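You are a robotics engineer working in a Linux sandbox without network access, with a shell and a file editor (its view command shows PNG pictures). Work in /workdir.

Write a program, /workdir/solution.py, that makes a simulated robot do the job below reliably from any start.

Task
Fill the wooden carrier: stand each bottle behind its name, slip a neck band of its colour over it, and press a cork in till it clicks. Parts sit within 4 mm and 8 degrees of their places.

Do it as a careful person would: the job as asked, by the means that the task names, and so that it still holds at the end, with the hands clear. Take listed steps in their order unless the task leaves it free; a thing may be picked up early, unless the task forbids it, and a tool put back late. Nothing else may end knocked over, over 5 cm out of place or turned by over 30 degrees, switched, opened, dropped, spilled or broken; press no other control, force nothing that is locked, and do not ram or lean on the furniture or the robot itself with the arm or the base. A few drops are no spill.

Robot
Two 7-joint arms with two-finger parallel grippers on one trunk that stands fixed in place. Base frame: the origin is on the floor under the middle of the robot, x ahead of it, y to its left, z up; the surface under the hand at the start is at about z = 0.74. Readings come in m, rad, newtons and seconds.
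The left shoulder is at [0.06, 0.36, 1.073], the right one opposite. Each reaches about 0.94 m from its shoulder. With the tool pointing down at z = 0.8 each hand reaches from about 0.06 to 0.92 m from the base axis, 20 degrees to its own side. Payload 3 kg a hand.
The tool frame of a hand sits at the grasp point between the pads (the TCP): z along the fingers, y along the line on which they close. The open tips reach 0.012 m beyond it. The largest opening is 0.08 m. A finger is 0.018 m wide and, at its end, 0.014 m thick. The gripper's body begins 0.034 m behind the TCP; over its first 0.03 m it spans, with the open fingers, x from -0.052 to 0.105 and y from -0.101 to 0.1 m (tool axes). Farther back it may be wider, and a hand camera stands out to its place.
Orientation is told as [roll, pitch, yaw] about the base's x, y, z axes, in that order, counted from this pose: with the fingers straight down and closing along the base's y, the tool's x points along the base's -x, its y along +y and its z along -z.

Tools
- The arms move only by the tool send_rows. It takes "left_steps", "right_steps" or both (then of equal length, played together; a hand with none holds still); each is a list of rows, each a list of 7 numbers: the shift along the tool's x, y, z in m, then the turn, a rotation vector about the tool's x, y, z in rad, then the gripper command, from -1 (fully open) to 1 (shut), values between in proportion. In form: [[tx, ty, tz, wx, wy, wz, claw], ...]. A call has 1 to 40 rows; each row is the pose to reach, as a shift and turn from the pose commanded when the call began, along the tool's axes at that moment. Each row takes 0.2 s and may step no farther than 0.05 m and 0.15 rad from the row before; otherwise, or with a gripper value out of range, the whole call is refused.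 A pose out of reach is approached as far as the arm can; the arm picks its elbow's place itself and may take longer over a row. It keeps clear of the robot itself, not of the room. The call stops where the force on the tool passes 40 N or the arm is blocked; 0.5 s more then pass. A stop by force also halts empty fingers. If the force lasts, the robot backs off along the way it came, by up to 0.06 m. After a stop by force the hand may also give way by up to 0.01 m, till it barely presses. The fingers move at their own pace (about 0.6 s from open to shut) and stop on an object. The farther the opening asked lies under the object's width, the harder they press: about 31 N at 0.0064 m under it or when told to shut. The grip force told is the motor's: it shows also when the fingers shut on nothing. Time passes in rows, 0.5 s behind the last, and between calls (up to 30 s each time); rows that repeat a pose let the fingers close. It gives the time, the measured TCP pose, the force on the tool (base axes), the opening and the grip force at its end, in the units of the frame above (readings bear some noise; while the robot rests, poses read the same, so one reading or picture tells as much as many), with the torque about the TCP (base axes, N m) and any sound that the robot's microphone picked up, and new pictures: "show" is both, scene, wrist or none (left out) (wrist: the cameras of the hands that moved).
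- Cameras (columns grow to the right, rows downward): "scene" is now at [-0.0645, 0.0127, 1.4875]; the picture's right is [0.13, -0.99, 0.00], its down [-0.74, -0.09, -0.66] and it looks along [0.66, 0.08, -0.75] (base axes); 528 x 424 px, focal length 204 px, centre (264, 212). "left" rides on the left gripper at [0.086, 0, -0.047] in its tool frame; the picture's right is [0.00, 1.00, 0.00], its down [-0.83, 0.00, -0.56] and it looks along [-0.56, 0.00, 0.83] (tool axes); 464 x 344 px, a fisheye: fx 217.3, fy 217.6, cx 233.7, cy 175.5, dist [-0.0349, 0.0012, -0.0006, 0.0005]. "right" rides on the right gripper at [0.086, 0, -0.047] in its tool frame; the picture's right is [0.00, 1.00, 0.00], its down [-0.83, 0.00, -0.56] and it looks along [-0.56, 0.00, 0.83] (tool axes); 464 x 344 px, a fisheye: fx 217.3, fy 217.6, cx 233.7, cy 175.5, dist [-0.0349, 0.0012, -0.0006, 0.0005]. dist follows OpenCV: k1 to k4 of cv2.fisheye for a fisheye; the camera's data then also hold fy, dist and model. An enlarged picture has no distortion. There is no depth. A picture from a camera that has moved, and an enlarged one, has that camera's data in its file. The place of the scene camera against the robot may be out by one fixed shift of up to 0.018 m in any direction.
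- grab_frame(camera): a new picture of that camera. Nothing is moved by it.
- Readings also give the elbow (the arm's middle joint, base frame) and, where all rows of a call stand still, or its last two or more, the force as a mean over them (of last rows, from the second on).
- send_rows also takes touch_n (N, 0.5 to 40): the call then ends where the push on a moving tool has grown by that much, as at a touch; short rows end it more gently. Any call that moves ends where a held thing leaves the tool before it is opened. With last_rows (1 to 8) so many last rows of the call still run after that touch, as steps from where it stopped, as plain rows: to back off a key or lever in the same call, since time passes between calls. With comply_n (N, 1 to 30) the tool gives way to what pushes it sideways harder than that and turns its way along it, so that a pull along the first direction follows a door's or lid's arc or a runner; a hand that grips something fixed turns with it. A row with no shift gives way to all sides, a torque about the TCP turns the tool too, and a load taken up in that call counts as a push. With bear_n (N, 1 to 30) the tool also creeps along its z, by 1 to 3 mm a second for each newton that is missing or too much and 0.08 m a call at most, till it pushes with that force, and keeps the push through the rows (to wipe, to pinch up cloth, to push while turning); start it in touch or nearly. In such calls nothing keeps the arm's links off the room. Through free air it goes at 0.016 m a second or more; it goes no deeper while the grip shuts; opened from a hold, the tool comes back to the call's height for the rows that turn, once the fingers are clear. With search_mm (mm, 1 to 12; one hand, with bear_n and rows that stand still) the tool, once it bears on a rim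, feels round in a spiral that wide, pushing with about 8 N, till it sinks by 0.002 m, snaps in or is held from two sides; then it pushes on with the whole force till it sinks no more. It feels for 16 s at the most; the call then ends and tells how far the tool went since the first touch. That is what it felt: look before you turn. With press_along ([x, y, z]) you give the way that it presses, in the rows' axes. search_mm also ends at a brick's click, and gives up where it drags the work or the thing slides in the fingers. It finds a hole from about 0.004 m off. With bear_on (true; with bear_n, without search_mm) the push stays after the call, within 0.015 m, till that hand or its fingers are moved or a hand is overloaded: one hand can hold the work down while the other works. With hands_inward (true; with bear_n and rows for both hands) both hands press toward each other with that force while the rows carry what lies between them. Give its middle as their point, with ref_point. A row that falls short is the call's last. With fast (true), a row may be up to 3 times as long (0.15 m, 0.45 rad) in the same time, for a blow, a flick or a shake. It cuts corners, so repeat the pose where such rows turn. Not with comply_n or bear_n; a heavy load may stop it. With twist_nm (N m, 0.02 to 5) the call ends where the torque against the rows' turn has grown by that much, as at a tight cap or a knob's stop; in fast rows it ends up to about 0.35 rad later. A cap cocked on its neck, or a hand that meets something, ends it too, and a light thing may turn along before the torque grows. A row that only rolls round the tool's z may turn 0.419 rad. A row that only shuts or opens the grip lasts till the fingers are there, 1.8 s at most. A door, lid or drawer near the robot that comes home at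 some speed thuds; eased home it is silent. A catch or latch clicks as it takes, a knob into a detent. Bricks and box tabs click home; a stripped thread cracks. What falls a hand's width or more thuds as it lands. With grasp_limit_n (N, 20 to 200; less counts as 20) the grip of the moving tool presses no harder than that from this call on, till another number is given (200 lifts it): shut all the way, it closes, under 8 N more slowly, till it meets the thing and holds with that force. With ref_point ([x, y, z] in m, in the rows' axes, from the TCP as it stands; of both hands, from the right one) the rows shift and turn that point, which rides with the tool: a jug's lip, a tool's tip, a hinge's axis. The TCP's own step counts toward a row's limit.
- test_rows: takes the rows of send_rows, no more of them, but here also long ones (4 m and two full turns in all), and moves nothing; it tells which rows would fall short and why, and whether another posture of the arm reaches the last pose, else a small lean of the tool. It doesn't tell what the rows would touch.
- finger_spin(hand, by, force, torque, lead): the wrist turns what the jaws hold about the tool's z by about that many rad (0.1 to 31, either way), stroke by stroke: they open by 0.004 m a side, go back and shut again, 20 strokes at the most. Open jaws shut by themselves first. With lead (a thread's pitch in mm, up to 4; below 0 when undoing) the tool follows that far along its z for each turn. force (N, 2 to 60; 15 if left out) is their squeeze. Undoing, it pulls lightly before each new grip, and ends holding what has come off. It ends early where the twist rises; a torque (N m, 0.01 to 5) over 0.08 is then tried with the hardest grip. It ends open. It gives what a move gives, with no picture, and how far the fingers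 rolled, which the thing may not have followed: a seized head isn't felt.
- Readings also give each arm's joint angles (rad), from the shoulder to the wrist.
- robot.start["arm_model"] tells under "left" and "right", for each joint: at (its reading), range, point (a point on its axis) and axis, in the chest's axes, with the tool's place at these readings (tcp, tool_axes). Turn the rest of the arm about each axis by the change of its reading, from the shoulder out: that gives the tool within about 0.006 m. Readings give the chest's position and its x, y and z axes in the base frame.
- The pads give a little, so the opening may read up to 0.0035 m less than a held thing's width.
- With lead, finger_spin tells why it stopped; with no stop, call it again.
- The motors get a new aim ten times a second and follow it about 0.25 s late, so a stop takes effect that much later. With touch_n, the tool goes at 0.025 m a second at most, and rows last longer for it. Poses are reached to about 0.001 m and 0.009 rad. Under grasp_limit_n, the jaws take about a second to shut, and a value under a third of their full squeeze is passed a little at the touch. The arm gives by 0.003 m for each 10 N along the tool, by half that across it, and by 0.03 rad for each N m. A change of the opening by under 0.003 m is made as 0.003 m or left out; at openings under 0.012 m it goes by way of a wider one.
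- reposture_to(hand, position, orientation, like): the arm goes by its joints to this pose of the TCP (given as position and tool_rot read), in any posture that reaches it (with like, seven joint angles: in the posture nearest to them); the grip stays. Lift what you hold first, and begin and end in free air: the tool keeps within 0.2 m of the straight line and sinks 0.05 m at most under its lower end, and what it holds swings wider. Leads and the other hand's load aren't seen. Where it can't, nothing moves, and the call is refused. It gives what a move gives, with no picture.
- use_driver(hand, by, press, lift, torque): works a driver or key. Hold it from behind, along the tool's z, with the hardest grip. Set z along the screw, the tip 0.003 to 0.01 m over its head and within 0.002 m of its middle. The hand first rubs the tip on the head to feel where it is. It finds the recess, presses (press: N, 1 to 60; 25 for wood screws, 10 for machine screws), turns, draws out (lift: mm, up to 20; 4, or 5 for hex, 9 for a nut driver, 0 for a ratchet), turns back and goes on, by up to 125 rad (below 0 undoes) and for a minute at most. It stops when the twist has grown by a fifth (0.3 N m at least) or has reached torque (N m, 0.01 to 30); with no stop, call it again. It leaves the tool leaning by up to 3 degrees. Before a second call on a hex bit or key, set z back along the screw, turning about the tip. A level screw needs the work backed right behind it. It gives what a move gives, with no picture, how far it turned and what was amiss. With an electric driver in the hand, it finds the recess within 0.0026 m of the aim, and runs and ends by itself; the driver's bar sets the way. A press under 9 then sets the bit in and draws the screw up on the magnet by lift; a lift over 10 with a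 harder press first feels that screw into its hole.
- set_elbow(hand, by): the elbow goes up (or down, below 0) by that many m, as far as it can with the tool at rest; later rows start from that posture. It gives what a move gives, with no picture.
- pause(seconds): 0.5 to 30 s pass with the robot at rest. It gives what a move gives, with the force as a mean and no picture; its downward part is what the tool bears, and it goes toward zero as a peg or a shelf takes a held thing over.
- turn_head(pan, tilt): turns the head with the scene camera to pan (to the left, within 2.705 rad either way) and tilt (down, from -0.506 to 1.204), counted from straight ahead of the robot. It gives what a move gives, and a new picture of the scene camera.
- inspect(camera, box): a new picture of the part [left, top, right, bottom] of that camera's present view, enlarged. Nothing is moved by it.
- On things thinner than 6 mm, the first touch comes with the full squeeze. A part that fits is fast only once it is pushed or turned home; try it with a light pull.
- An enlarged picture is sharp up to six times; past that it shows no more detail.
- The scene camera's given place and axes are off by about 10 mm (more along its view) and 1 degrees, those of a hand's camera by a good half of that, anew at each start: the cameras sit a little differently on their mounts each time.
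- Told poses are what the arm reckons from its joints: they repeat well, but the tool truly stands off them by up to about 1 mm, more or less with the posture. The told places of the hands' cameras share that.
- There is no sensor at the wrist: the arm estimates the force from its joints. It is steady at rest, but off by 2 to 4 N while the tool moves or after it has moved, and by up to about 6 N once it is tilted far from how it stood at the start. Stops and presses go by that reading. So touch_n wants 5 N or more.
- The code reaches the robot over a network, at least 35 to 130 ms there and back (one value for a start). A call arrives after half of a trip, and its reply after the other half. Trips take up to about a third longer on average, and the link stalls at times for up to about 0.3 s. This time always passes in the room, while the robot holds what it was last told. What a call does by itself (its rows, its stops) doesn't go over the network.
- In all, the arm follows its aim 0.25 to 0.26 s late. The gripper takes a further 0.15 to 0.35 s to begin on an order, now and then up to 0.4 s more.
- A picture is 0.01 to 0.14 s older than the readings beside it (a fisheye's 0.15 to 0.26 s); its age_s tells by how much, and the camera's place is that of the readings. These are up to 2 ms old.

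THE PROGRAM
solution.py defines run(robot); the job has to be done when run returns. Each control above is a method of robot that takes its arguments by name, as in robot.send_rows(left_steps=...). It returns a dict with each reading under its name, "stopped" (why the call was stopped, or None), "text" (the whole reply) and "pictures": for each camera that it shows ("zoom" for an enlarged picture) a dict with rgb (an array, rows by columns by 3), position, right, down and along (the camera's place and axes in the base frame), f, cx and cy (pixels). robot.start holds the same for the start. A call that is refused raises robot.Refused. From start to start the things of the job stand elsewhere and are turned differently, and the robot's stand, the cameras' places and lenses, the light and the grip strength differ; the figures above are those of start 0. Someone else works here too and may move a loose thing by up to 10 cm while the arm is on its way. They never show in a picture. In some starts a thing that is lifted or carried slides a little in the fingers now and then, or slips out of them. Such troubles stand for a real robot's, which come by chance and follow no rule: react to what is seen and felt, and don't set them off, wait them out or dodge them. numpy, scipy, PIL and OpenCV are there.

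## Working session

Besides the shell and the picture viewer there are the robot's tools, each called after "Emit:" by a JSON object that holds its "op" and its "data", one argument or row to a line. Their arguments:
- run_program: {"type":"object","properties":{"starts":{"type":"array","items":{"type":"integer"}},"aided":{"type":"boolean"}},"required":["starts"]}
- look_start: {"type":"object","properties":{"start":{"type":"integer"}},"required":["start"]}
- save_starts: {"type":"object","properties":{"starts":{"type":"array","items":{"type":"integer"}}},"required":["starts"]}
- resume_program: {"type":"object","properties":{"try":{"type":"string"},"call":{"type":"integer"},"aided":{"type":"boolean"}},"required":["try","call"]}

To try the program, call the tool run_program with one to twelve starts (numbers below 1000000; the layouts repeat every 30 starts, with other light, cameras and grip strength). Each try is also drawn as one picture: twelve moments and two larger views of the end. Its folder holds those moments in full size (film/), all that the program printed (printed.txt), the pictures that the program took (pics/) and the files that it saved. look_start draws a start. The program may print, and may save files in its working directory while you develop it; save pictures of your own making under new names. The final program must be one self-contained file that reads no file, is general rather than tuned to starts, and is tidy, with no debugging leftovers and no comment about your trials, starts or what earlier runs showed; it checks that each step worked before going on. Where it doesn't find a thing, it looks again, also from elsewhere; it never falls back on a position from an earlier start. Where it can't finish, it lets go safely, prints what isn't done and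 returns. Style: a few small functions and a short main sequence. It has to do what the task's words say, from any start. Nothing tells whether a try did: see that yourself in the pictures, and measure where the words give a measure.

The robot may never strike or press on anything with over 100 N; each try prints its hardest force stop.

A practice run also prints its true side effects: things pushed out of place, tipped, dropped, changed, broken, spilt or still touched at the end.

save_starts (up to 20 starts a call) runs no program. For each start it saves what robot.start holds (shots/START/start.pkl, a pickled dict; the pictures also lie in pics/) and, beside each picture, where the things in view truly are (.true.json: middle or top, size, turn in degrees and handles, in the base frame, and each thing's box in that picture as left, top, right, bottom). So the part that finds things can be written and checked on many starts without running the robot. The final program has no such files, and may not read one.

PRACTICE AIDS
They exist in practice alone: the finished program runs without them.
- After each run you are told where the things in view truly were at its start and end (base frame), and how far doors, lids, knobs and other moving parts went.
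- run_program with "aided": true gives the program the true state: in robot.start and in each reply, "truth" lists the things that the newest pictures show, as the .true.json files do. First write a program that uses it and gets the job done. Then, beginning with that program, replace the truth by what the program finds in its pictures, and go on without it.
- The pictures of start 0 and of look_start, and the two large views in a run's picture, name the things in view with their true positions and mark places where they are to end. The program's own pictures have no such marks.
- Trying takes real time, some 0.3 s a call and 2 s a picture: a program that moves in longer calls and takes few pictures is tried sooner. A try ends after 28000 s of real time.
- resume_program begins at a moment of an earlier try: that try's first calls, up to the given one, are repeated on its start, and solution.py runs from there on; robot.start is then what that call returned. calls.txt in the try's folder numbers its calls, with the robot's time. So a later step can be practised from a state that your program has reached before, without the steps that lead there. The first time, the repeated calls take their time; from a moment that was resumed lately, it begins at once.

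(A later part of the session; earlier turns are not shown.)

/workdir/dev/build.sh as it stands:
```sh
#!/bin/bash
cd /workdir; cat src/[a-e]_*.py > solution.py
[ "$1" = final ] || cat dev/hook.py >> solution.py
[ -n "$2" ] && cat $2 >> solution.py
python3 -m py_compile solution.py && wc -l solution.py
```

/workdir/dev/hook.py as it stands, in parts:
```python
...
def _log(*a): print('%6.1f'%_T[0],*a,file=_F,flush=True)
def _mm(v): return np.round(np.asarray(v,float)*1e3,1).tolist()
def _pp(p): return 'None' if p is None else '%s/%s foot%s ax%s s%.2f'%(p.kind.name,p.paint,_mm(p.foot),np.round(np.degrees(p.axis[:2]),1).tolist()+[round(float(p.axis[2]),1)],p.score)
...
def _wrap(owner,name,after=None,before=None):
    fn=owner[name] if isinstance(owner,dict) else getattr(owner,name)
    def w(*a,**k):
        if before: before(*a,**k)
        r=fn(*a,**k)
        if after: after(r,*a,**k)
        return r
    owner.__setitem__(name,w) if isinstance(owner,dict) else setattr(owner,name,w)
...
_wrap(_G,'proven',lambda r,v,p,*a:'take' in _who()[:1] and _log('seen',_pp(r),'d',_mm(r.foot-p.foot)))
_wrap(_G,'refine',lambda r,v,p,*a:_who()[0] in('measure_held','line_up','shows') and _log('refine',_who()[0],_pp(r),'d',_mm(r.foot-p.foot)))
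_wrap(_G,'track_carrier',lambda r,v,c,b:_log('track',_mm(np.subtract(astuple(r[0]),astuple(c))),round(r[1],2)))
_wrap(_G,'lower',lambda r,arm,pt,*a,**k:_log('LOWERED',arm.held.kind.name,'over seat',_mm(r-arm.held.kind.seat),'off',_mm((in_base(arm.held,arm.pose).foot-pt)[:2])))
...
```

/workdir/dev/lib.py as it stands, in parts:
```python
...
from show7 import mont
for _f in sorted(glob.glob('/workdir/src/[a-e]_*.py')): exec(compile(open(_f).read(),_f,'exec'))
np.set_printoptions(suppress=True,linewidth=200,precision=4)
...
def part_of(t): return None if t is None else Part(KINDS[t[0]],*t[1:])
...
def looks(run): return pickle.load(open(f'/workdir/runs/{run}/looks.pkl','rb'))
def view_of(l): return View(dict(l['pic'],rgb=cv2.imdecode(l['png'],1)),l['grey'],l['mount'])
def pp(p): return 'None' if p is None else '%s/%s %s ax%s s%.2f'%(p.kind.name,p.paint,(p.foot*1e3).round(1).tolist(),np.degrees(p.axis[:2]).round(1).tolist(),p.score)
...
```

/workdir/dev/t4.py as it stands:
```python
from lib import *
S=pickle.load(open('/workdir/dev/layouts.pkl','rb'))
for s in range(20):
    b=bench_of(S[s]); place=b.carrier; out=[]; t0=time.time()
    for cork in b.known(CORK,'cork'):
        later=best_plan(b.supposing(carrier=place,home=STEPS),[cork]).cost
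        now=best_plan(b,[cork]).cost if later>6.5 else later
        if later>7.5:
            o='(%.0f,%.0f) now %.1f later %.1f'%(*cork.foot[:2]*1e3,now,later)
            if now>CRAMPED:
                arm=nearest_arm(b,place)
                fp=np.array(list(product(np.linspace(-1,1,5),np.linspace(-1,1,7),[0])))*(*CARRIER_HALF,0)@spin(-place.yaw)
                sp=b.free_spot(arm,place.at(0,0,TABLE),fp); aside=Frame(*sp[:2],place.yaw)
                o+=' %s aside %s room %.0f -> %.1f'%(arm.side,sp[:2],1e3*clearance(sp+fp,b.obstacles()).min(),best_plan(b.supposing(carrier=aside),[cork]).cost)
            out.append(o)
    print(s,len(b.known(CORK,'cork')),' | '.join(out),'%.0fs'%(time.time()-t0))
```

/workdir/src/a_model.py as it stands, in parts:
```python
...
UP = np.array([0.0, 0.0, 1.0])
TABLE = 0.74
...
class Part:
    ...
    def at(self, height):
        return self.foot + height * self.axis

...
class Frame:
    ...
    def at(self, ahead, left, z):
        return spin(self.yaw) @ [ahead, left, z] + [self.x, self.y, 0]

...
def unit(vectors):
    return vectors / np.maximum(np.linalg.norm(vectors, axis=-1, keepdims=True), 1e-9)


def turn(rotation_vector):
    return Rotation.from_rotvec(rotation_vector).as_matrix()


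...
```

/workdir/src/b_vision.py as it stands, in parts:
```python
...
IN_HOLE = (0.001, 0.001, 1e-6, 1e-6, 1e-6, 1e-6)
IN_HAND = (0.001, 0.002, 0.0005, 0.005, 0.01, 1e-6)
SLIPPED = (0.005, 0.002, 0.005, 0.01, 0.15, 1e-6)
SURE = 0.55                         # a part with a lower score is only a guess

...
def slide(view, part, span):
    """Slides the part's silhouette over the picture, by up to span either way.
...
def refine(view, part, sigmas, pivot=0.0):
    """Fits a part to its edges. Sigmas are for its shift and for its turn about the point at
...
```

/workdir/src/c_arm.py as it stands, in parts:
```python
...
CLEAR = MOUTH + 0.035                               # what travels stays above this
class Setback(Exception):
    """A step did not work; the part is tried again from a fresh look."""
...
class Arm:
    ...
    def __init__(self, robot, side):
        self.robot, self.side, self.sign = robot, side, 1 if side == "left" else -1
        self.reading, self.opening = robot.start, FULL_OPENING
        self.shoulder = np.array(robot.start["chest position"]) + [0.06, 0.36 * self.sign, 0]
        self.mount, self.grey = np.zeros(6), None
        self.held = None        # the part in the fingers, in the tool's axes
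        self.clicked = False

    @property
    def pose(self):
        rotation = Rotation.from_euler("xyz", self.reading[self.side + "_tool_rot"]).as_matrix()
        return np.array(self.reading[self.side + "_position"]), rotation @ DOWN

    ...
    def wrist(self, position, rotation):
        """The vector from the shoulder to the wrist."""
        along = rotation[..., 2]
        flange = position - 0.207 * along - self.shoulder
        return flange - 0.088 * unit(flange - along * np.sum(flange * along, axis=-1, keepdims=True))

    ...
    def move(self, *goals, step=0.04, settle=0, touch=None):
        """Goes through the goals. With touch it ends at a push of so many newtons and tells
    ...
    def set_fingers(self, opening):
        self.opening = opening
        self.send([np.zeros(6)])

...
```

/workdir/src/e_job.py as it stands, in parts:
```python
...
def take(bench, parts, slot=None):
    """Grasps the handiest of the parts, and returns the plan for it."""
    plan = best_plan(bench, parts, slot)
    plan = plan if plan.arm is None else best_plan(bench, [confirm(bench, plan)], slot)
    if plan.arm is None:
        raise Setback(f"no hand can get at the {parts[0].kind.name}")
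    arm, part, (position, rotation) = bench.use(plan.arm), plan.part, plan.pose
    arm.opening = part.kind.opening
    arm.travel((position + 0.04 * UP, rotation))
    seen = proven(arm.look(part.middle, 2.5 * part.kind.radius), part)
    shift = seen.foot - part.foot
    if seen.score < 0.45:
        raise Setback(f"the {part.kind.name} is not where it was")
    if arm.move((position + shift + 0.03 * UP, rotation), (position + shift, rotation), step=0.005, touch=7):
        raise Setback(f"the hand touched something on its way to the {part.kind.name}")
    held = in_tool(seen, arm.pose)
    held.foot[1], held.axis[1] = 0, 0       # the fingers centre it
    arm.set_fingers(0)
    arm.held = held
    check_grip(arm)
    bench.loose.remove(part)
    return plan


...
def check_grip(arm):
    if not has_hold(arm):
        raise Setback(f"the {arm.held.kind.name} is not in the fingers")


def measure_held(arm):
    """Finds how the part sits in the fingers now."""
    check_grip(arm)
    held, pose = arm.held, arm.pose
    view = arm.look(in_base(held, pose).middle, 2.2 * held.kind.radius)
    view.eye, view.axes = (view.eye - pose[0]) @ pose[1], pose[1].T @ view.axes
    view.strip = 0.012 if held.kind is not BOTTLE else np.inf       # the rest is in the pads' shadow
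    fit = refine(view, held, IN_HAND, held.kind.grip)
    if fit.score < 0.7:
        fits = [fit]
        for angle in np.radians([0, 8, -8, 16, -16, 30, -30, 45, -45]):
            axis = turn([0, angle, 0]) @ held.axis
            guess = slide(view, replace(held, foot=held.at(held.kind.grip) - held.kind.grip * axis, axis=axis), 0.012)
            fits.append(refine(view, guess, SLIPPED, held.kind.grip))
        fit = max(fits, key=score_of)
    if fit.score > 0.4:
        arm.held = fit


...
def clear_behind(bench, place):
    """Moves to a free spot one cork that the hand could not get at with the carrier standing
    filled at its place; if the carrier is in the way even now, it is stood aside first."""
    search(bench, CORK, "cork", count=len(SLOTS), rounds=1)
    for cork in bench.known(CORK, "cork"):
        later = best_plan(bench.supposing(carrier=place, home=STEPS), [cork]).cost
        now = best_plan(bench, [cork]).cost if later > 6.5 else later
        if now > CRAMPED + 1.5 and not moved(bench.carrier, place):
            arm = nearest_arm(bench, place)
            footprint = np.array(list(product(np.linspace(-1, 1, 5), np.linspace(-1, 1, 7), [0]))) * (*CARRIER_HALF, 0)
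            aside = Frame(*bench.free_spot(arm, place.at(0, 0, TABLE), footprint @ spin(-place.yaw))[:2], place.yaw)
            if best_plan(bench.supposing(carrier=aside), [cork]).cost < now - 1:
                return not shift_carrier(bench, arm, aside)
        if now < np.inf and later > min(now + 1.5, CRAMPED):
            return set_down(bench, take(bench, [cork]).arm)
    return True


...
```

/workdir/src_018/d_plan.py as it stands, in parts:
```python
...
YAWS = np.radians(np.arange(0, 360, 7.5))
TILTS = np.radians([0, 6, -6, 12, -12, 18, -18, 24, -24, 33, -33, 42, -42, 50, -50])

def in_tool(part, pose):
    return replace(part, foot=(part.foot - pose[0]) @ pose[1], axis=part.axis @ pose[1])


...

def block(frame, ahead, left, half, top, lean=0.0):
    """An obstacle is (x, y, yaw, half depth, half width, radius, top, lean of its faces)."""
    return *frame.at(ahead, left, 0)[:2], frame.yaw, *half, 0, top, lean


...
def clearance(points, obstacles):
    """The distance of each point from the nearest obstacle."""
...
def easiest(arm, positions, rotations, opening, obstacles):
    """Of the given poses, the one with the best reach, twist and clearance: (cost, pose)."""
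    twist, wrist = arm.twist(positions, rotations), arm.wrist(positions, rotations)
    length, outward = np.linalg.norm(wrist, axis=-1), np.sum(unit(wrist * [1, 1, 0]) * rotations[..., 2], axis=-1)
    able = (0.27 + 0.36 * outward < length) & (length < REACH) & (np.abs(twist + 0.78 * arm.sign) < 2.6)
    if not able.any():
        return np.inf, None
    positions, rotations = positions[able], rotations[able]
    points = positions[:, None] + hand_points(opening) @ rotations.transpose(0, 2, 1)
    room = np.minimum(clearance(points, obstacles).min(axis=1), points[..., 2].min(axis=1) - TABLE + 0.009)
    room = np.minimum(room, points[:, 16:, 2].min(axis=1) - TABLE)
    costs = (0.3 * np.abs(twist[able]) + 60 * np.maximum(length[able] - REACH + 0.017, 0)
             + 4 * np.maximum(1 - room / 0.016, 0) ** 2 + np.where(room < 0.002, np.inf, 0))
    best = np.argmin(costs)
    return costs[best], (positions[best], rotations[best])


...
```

View /workdir/dev/m1.png

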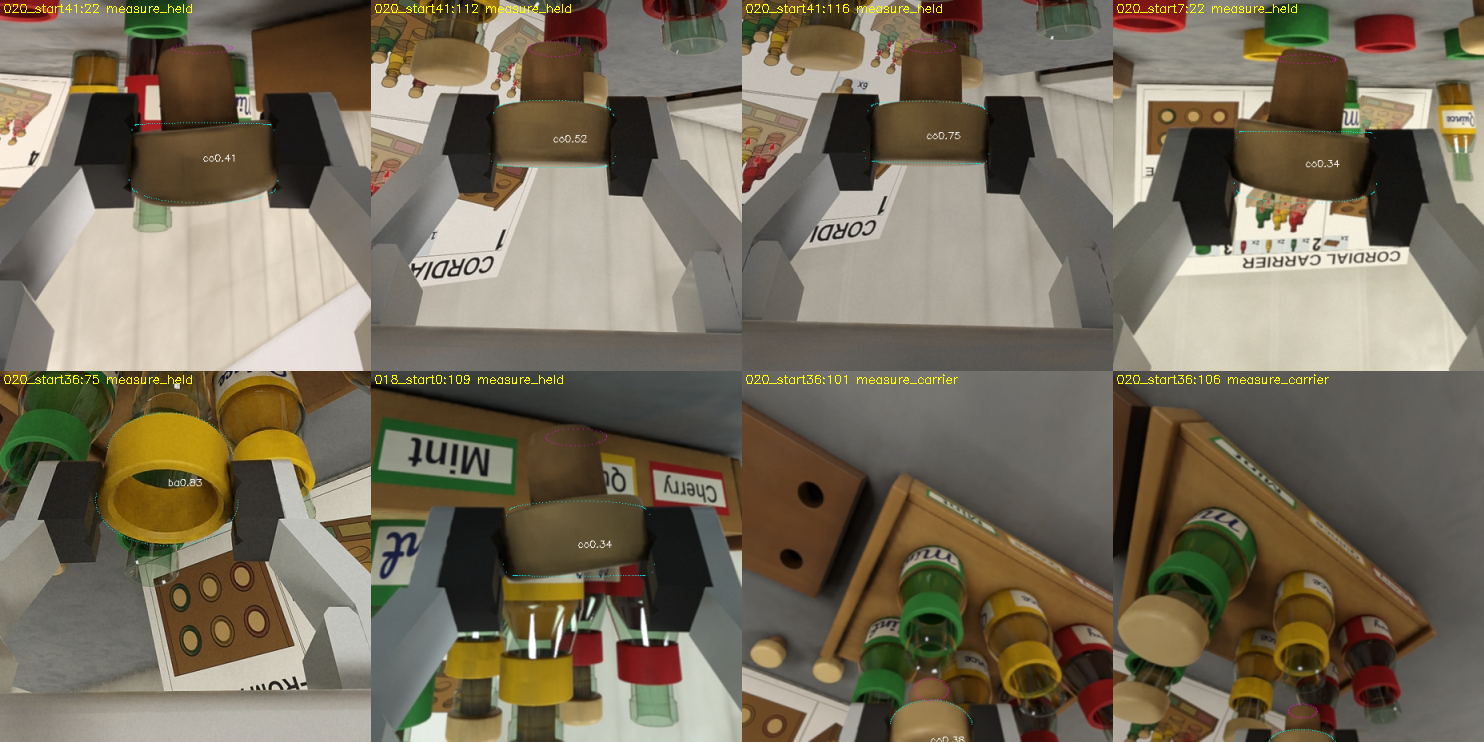

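```bash
cd /workdir && sed -n '/^ 339/,/^ 376/p' runs/020_start36/log.txt | grep -v -E "look|track|plan|line_up bottle" | cut -c1-140 | head -60; grep -h "LOWERED band" runs/020_*/log.txt | awk '{printf "%s ",$6}'
```

```text
 339.3  #186 l take 10 [536.0, -256.0, 756.3] tw-7 tl-0 F [-1.9, 1.5, 0.1] w 0.0496 
 341.2  #187 l set_fingers 1 [535.8, -256.0, 756.1] tw-7 tl-0 F [-1.9, 1.5, 0.1] w 0.0325 
 345.8  #188 l carry 20 [666.4, 39.8, 905.5] tw-10 tl-0 F [-1.1, 1.6, -1.3] w 0.0322 
 345.8 refine measure_held band/yellow foot[0.9, -0.6, 16.5] ax[0.2, 0.0, -1.0] s0.00 d [0.9, -0.6, 0.2]
 345.8 refine measure_held band/yellow foot[0.2, -0.1, 20.1] ax[-0.5, -0.0, -1.0] s1.00 d [-2.2, 1.0, 0.4]
 345.8 refine measure_held band/yellow foot[1.9, -0.0, 18.9] ax[-2.9, -0.0, -1.0] s1.00 d [-1.6, 1.0, 1.1]
 345.8 refine measure_held band/yellow foot[-1.1, -0.1, 21.0] ax[1.6, -0.0, -1.0] s1.00 d [-1.9, 0.9, 0.6]
 345.8 refine measure_held band/yellow foot[4.3, -0.0, 17.2] ax[-6.2, -0.0, -1.0] s1.00 d [-0.8, 1.0, 0.7]
 345.8 refine measure_held band/yellow foot[-3.5, -0.2, 22.7] ax[6.2, 0.0, -1.0] s1.00 d [-3.3, -0.2, 0.9]
 345.8 refine measure_held band/yellow foot[4.2, -1.1, 11.5] ax[-28.2, -0.0, -0.9] s0.38 d [-2.0, -0.1, -0.0]
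 345.8 refine measure_held band/yellow foot[-8.4, -0.2, 23.9] ax[31.0, 0.0, -0.8] s0.55 d [-5.0, -0.2, 2.6]
 345.8 refine measure_held band/yellow foot[12.0, -1.2, 11.8] ax[-41.3, 0.0, -0.7] s0.38 d [0.0, -0.1, -0.7]
 345.8 refine measure_held band/yellow foot[-9.2, 0.2, 22.6] ax[41.4, -0.0, -0.7] s0.76 d [-4.1, 0.2, 1.1]
 349.1  #191 l lower 12 [665.7, 41.2, 859.5] tw-10 tl1 F [-1.3, 2.4, 3.4] w 0.0322 
 349.1 LOWERED band over seat 0.4 off [0.4, -0.1]
 350.7  #192 l set_fingers 1 [665.6, 41.2, 859.5] tw-10 tl1 F [-0.3, 2.0, -1.6] w 0.0493 
 352.3  #193 l rise 5 [665.3, 41.0, 896.0] tw-10 tl1 F [0.3, 2.3, -2.4] w 0.0493 
 352.3 refine shows band/yellow foot[665.7, 40.6, 839.0] ax[-0.0, 0.0, 1.0] s1.00 d [0.5, -0.2, 0.0]
 352.3 === BRING band (-0.5, 1)
 356.1  #195 l visit 15 [527.2, -151.1, 956.5] tw62 tl-5 F [-1.0, 0.6, -1.7] w 0.0493 
 359.7  #197 l take 12 [591.1, -134.2, 796.1] tw58 tl0 F [0.0, 1.7, -0.9] w 0.0493 
 359.7 seen band/red foot[591.1, -134.7, 740.0] ax[-0.0, -0.0, 1.0] s0.94 d [-0.3, -0.3, 0.0]
 362.6  #199 l take 11 [591.0, -135.0, 756.0] tw58 tl0 F [-0.8, 1.9, -1.5] w 0.0493 
 364.2  #200 l set_fingers 1 [590.9, -135.0, 756.0] tw58 tl0 F [-0.8, 1.9, -1.5] w 0.0325 
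 368.7  #201 l carry 19 [665.1, 108.9, 904.7] tw-15 tl0 F [-2.8, 3.5, -0.6] w 0.0325 
 368.7 refine measure_held band/red foot[-0.1, -0.0, 16.0] ax[-0.2, 0.0, -1.0] s0.00 d [0.0, -0.0, 0.0]
 368.7 refine measure_held band/red foot[1.6, 0.2, 20.0] ax[-1.7, -0.0, -1.0] s1.00 d [-0.7, 0.2, 0.5]
 368.7 refine measure_held band/red foot[2.9, 0.3, 19.1] ax[-3.6, -0.0, -1.0] s1.00 d [-1.0, 0.3, 0.6]
 368.7 refine measure_held band/red foot[0.2, 0.1, 21.0] ax[0.4, -0.0, -1.0] s1.00 d [0.2, 0.1, 1.6]
 368.7 refine measure_held band/red foot[4.8, 0.3, 17.7] ax[-6.3, -0.0, -1.0] s1.00 d [-0.7, 0.3, 0.6]
 368.7 refine measure_held band/red foot[-2.1, -0.0, 22.6] ax[4.6, -0.0, -1.0] s1.00 d [0.1, -0.0, 3.7]
 368.7 refine measure_held band/red foot[4.2, -0.0, 12.2] ax[-28.3, 0.0, -0.9] s0.42 d [-2.4, -0.0, 0.1]
 368.7 refine measure_held band/red foot[-7.4, -0.0, 24.0] ax[30.1, 0.0, -0.9] s0.52 d [-3.9, -0.0, 3.0]
 368.7 refine measure_held band/red foot[18.3, 1.0, 11.0] ax[-48.3, -0.0, -0.5] s0.55 d [5.9, 1.0, -2.0]
 368.7 refine measure_held band/red foot[-7.5, 0.1, 22.8] ax[38.9, -0.0, -0.7] s0.72 d [-2.3, 0.1, 1.5]
 372.2  #204 l lower 12 [664.6, 108.3, 860.0] tw-15 tl2 F [-2.1, 1.2, 0.8] w 0.0325 TOUCH
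 372.2 LOWERED band over seat 0.9 off [0.3, -0.3]
 373.4  #205 l set_fingers 1 [664.4, 108.6, 859.9] tw-15 tl2 F [-1.5, 1.2, -1.0] w 0.0493 
 375.0  #206 l rise 5 [664.2, 109.0, 900.0] tw-15 tl2 F [-2.2, 2.1, -0.4] w 0.0493 
 375.0 refine shows band/red foot[664.3, 109.1, 839.0] ax[-0.0, 0.0, 1.0] s0.94 d [0.7, -0.4, 0.0]
 375.0 === BRING cork (0.5, -1)
 378.6  #208 l visit 14 [418.5, 162.9, 969.7] tw-1 tl-4 F [-1.2, 0.0, -0.4] w 0.0455 
 382.0  #210 l take 12 [474.2, 129.7, 804.0] tw-1 tl-1 F [-2.4, 2.3, -1.5] w 0.0455 
 382.0 seen cork/cork foot[475.4, 129.8, 740.0] ax[0.0, -0.0, 1.0] s0.95 d [0.2, -0.0, -0.0]
 384.9  #212 l take 11 [476.0, 129.5, 763.9] tw-1 tl0 F [-0.1, 0.6, 0.9] w 0.0455 
 386.4  #213 l set_fingers 1 [475.9, 129.6, 763.9] tw-1 tl0 F [-0.2, 0.6, 0.8] w 0.0284 
 390.8  #214 l carry 19 [734.7, -26.0, 913.3] tw-0 tl0 F [-2.4, -0.2, -0.3] w 0.0281 
 390.8 refine measure_held cork/cork foot[0.3, -0.0, 23.8] ax[-0.3, -0.0, -1.0] s0.95 d [-0.4, -0.0, -0.1]
 393.7  #217 l lower 9 [735.3, -26.2, 880.3] tw-0 tl0 F [-0.5, 0.6, -0.4] w 0.0281 TOUCH
 393.7 LOWERED cork over seat 0.5 off [0.2, -0.4]
 394.9  #218 l set_fingers 1 [735.3, -26.2, 880.3] tw-0 tl0 F [-0.2, 0.7, -0.6] w 0.0452 
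 396.5  #219 l rise 5 [734.9, -26.1, 920.3] tw-0 tl0 F [0.5, 1.4, -1.1] w 0.0452 
 396.5 refine shows cork/cork foot[735.7, -26.4, 856.0] ax[0.0, -0.0, 1.0] s0.96 d [0.8, -0.7, 0.0]
 398.5  #221 l set_fingers 1 [734.8, -25.9, 920.4] tw-0 tl0 F [-0.2, 3.5, -1.8] w 0.0 
 400.3  #222 l press 6 [735.2, -25.9, 902.0] tw-0 tl0 F [-0.7, 1.1, -1.5] w 0.0 
 402.6  #223 l press 13 [734.7, -26.3, 897.0] tw-0 tl0 F [-1.7, 3.0, -1.7] w 0.0 TOUCH heard: snap
 403.4  #224 l rise 1 [735.2, -25.8, 925.5] tw-0 tl0 F [-0.5, 1.9, -0.5] w 0.0 
 403.4 === BRING cork (0.5, 0)
 407.3  #225 l visit 16 [406.2, 44.6, 971.4] tw-3 tl-5 F [-2.5, 2.0, -2.2] w 0.0444 
 410.9  #227 l take 13 [455.0, -3.2, 804.4] tw-3 tl0 F [-0.7, 2.5, -0.5] w 0.0444 
0.2 -0.1 -0.1 0.1 32.9 0.9 -0.0 -0.2 0.2 -0.1 -0.3 0.4 0.9 -0.1 0.2 -0.4 0.1 0.8 0.0 -0.0 -0.7 0.1 0.1 -0.0 -0.1 32.7 -0.1 -0.0 -0.1 0.1 -0.0 -0.2 0.2 -0.0 -0.2 0.2 0.2 0.1 -0.0 -0.5 -0.4 0.0 -0.0 -0.1 -0.1 -0.1 -0.1 -0.1 -0.2 -0.4 -0.0 0.4 -0.1 0.0 -0.5 0.1 0.2 0.0 -0.1 -0.2 -0.2 -0.1 
```

```bash
cd /workdir && python3 - <<'E'
def edit(f,*pairs):
    s=open('/workdir/src/'+f).read()
    for a,b in pairs:
        assert s.count(a)==1,(s.count(a),a); s=s.replace(a,b)
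    open('/workdir/src/'+f,'w').write(s)
edit('c_arm.py',('''        self.clicked = False
''','''        self.clicked = False
        self.failed = []        # grasps that did not work
'''))
edit('d_plan.py',('''def block(''','''def link_points(arm, wrists, rotations):
    """The middles of balls of LINK_RADIUS that fill the wrist and the end of the forearm."""
    ahead = unit(wrists)
    aside = unit(np.cross(ahead, rotations[..., 2]))
    steps = np.array(list(product((0, -0.04, -0.08, -0.12, -0.16), (-0.07, -0.035, 0, 0.035, 0.07))))
    return arm.shoulder + wrists[:, None] + steps[:, :1] * ahead[:, None] + steps[:, 1:] * aside[:, None]


def block('''),
('''TILTS = np''','''LINK_RADIUS = 0.058
TILTS = np'''),
('''    room = np.minimum(room, points[:, 16:, 2].min(axis=1) - TABLE)
''','''    room = np.minimum(room, points[:, 16:, 2].min(axis=1) - TABLE)
    room = np.minimum(room, clearance(link_points(arm, wrist[able], rotations), obstacles).min(axis=1) - LINK_RADIUS)
'''),
('''    best = np.argmin(costs)
''','''    for position, rotation in arm.failed:
        costs += 2 * (np.linalg.norm(positions - position, axis=1) < 0.02) * (np.sum(rotations * rotation, (1, 2)) > 2.8)
    best = np.argmin(costs)
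'''))
edit('e_job.py',('''    if arm.move((position + shift + 0.03 * UP, rotation), (position + shift, rotation), step=0.005, touch=7):
        raise Setback(f"the hand touched something on its way to the {part.kind.name}")
    held = in_tool(seen, arm.pose)
    held.foot[1], held.axis[1] = 0, 0       # the fingers centre it
    arm.set_fingers(0)
    arm.held = held
    check_grip(arm)
    bench.loose.remove(part)
    return plan
''','''    arm.failed.append(plan.pose)
    if arm.move((position + shift + 0.03 * UP, rotation), (position + shift, rotation), step=0.005, touch=7):
        raise Setback(f"the hand touched something on its way to the {part.kind.name}")
    held = centred(in_tool(seen, arm.pose))
    arm.set_fingers(0)
    arm.held = held
    check_grip(arm)
    arm.failed.pop()
    bench.loose.remove(part)
    return plan


def centred(held):
    """The part as the closing fingers shift it."""
    return replace(held, foot=held.foot - held.at(held.kind.grip) * [0, 1, 0])
'''),
('''    fit = refine(view, held, IN_HAND, held.kind.grip)
    if fit.score < 0.7:
        fits = [fit]
        for angle in np.radians([0, 8, -8, 16, -16, 30, -30, 45, -45]):
            axis = turn([0, angle, 0]) @ held.axis
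            guess = slide(view, replace(held, foot=held.at(held.kind.grip) - held.kind.grip * axis, axis=axis), 0.012)
            fits.append(refine(view, guess, SLIPPED, held.kind.grip))
        fit = max(fits, key=score_of)
    if fit.score > 0.4:
        arm.held = fit
''','''    grip, down = held.kind.grip, -UP @ pose[1]
    fits = [refine(view, held, IN_HAND, grip)]
    if fits[0].score < 0.7:     # it may have slid down, or turned as well
        for drop in np.arange(0.003, 0.02, 0.003):
            fits.append(refine(view, replace(held, foot=held.foot + drop * down), SLID, grip))
        for angle in np.radians([0, 10, -10, 20, -20, 32, -32, 45, -45]):
            axis = turn([0, angle, 0]) @ held.axis
            guess = slide(view, replace(held, foot=held.at(grip) - grip * axis, axis=axis), 0.012)
            fits.append(refine(view, centred(guess), TURNED, grip))
    fit = max(fits, key=lambda fit: fit.score - 0.6 * np.linalg.norm(fit.axis - held.axis)
              - 30 * np.linalg.norm(np.cross(fit.at(grip) - held.at(grip), down)))
    if fit.score > 0.4:
        arm.held = fit
'''))
edit('b_vision.py',('''IN_HAND = (0.001, 0.002, 0.0005, 0.005, 0.01, 1e-6)
SLIPPED = (0.005, 0.002, 0.005, 0.01, 0.15, 1e-6)
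''','''IN_HAND = (0.001, 0.001, 0.0005, 0.005, 0.01, 1e-6)
SLID = (0.0003, 0.001, 0.003, 0.005, 0.01, 1e-6)
TURNED = (0.005, 0.001, 0.005, 0.01, 0.15, 1e-6)
'''))
s=open('/workdir/dev/hook.py').read()
s=s.replace("in('measure_held','line_up','shows')","in('line_up','shows')")
s=s.replace("_wrap(_G,'track_carrier'","_H=[None]\n_wrap(_G,'measure_held',lambda r,arm:_log('refine measure_held',_pp(arm.held) if arm.held is not _H[0] else 'NOFIT s0.00','d',_mm(arm.held.foot-_H[0].foot)),lambda arm:_H.__setitem__(0,arm.held))\n_wrap(_G,'track_carrier'")
open('/workdir/dev/hook.py','w').write(s)
E
cd dev; cat > t5.py <<'E'
from lib import *
class A:
    def look(s,*a): return s.v
for a in sys.argv[1:]:
    L=looks(a)
    for i,l in enumerate(L):
        if l['who'][0]!='measure_held': continue
        arm=A(); arm.v=view_of(l); arm.held=h=part_of(l['held']); arm.pose=l['pose']; arm.width=h.kind.width
        measure_held(arm); d=(arm.held.foot-h.foot)*1e3
        if arm.held is h or np.abs(d).max()>1.2 or arm.held.score<0.7: print(a,i,l['who'][1],pp(h),'->',pp(arm.held) if arm.held is not h else 'NOFIT')
E
python3 t5.py 020_start41 020_start7 020_start36 018_start0 018_start11 018_start9 020_start43 020_start38 020_start35; python3 t4.py
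```

```text
020_start41 22 set_down cork/cork [13.4, 0.0, 19.8] ax[-31.4, 0.0] s0.95 -> cork/cork [11.0, -0.0, 18.9] ax[-30.4, 0.0] s0.65
020_start41 124 set_down cork/cork [-15.5, 0.0, 16.2] ax[42.4, 0.0] s0.84 -> cork/cork [-17.1, -0.2, 15.6] ax[42.5, 0.0] s0.89
020_start7 22 set_down cork/cork [14.1, 0.0, 25.5] ax[-33.4, 0.0] s0.96 -> cork/cork [13.8, -0.1, 23.6] ax[-34.7, 0.0] s0.62
020_start36 75 line_up band/yellow [-0.0, 0.0, 16.3] ax[0.2, 0.0] s0.91 -> band/yellow [-0.0, -0.0, 20.3] ax[0.1, 0.0] s1.00
020_start36 80 line_up band/red [-0.1, 0.0, 16.0] ax[-0.2, 0.0] s0.94 -> band/red [-0.1, -0.0, 21.3] ax[-0.1, 0.0] s1.00
018_start0 109 set_down cork/cork [10.8, 0.0, 27.3] ax[-25.7, 0.0] s0.96 -> cork/cork [9.2, 0.0, 26.5] ax[-23.0, 0.0] s0.58
018_start11 48 line_up bottle/red [-0.2, 0.0, 104.8] ax[0.2, 0.0] s0.78 -> bottle/red [1.2, 0.5, 105.0] ax[0.0, -0.0] s0.97
018_start11 93 line_up cork/cork [0.7, 0.0, 23.6] ax[-0.0, 0.0] s0.96 -> cork/cork [-0.8, 0.4, 23.0] ax[0.0, 0.0] s1.00
018_start11 104 line_up cork/cork [3.2, 0.0, 24.2] ax[-5.9, 0.0] s0.70 -> cork/cork [-4.0, -0.0, 25.6] ax[13.4, 0.0] s0.80
018_start9 106 line_up cork/cork [-0.9, 0.0, 23.9] ax[0.2, 0.0] s0.67 -> cork/cork [-9.8, -0.4, 24.9] ax[20.7, 0.0] s0.89
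020_start43 22 set_down cork/cork [-18.7, 0.0, 22.5] ax[43.4, 0.0] s0.89 -> cork/cork [-20.2, -0.2, 22.0] ax[43.4, -0.0] s0.88
020_start38 75 line_up band/green [-0.6, 0.0, 16.4] ax[0.2, 0.0] s0.93 -> band/green [0.8, 0.0, 16.9] ax[0.1, -0.0] s0.91
020_start35 73 line_up band/yellow [-0.9, 0.0, 16.0] ax[0.1, 0.0] s0.93 -> band/yellow [0.5, -0.0, 16.5] ax[0.0, 0.0] s1.00
020_start35 85 line_up cork/cork [0.1, 0.0, 24.1] ax[0.2, 0.0] s0.97 -> cork/cork [-1.1, 0.2, 23.6] ax[0.2, -0.0] s0.99
0 5 (876,-67) now 9.4 later 9.6 2s
1 6  2s
2 6  2s
3 6  2s
4 6 (843,131) now 7.2 later 8.2 | (829,65) now 7.7 later 8.3 3s
5 6 (891,-195) now 8.2 later 8.3 2s
6 6 (840,-122) now 7.8 later 8.0 | (831,-61) now 9.0 later 8.9 4s
7 6 (881,-144) now 8.4 later 8.4 | (869,22) now inf later inf left aside [0.42 0.36] room 185 -> 9.3 3s
8 6 (876,100) now 9.9 later inf left aside [0.47 0.43] room 144 -> 7.4 | (876,-39) now 10.4 later inf left aside [0.47 0.43] room 144 -> 10.1 4s
9 6  2s
10 6 (836,109) now 7.3 later 8.0 2s
11 6 (850,95) now 10.1 later inf left aside [0.43 0.46] room 47 -> 7.3 | (833,-25) now 8.4 later 8.4 | (739,-180) now 7.6 later 7.6 3s
12 6 (801,-21) now 7.1 later 7.7 2s
13 6 (899,-69) now 12.9 later inf left aside [0.42 0.38] room 92 -> 11.0 3s
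14 6 (869,-41) now 8.5 later 8.5 2s
15 6  2s
16 6 (892,-122) now 8.3 later 8.3 | (855,111) now 7.3 later 9.5 4s
17 6  2s
18 6  3s
19 6 (835,-74) now 8.6 later 9.1 2s
```

```bash
cd /workdir && sed -i 's/later > min(now + 1.5, CRAMPED)/later > min(now + 0.4, CRAMPED)/' src/e_job.py && cat > dev/_drop.py <<'E'
_carry=carry; _cnt={}; _pick={}
def carry(arm,foot,z,obstacles):
    k=arm.held.kind.name; _cnt[k]=_cnt.get(k,-1)+1
    if not _pick:
        rng=np.random.default_rng(int(abs(arm.robot.start['left_position'][0]*1e4+arm.robot.start['right_position'][1]*1e5)))
        for n in('bottle','band','cork'): _pick[n]=(rng.integers(1,6),rng.choice([-1,rng.uniform(0,.9),rng.uniform(0,.9)]))
    if _cnt[k]==_pick[k][0]:
        f=_pick[k][1]; p,R=arm.pose; h=CLEAR+np.linalg.norm(arm.held.foot)+0.005
        if f<0: arm.move((p+0.06*UP,R))
        else: arm.move((np.r_[p[:2],h],R),(np.r_[(p+f*(foot-p))[:2],h],R))
        arm.set_fingers(arm.held.kind.opening); arm.set_fingers(0)
        _log('DROP',k,round(f,2),_mm(arm.pose[0])); print('DROP',k,round(f,2),np.round(arm.pose[0],2))
        raise Setback('emulated slip')
    return _carry(arm,foot,z,obstacles)
E
dev/build.sh dev dev/_drop.py
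```

```text
1240 solution.py
```

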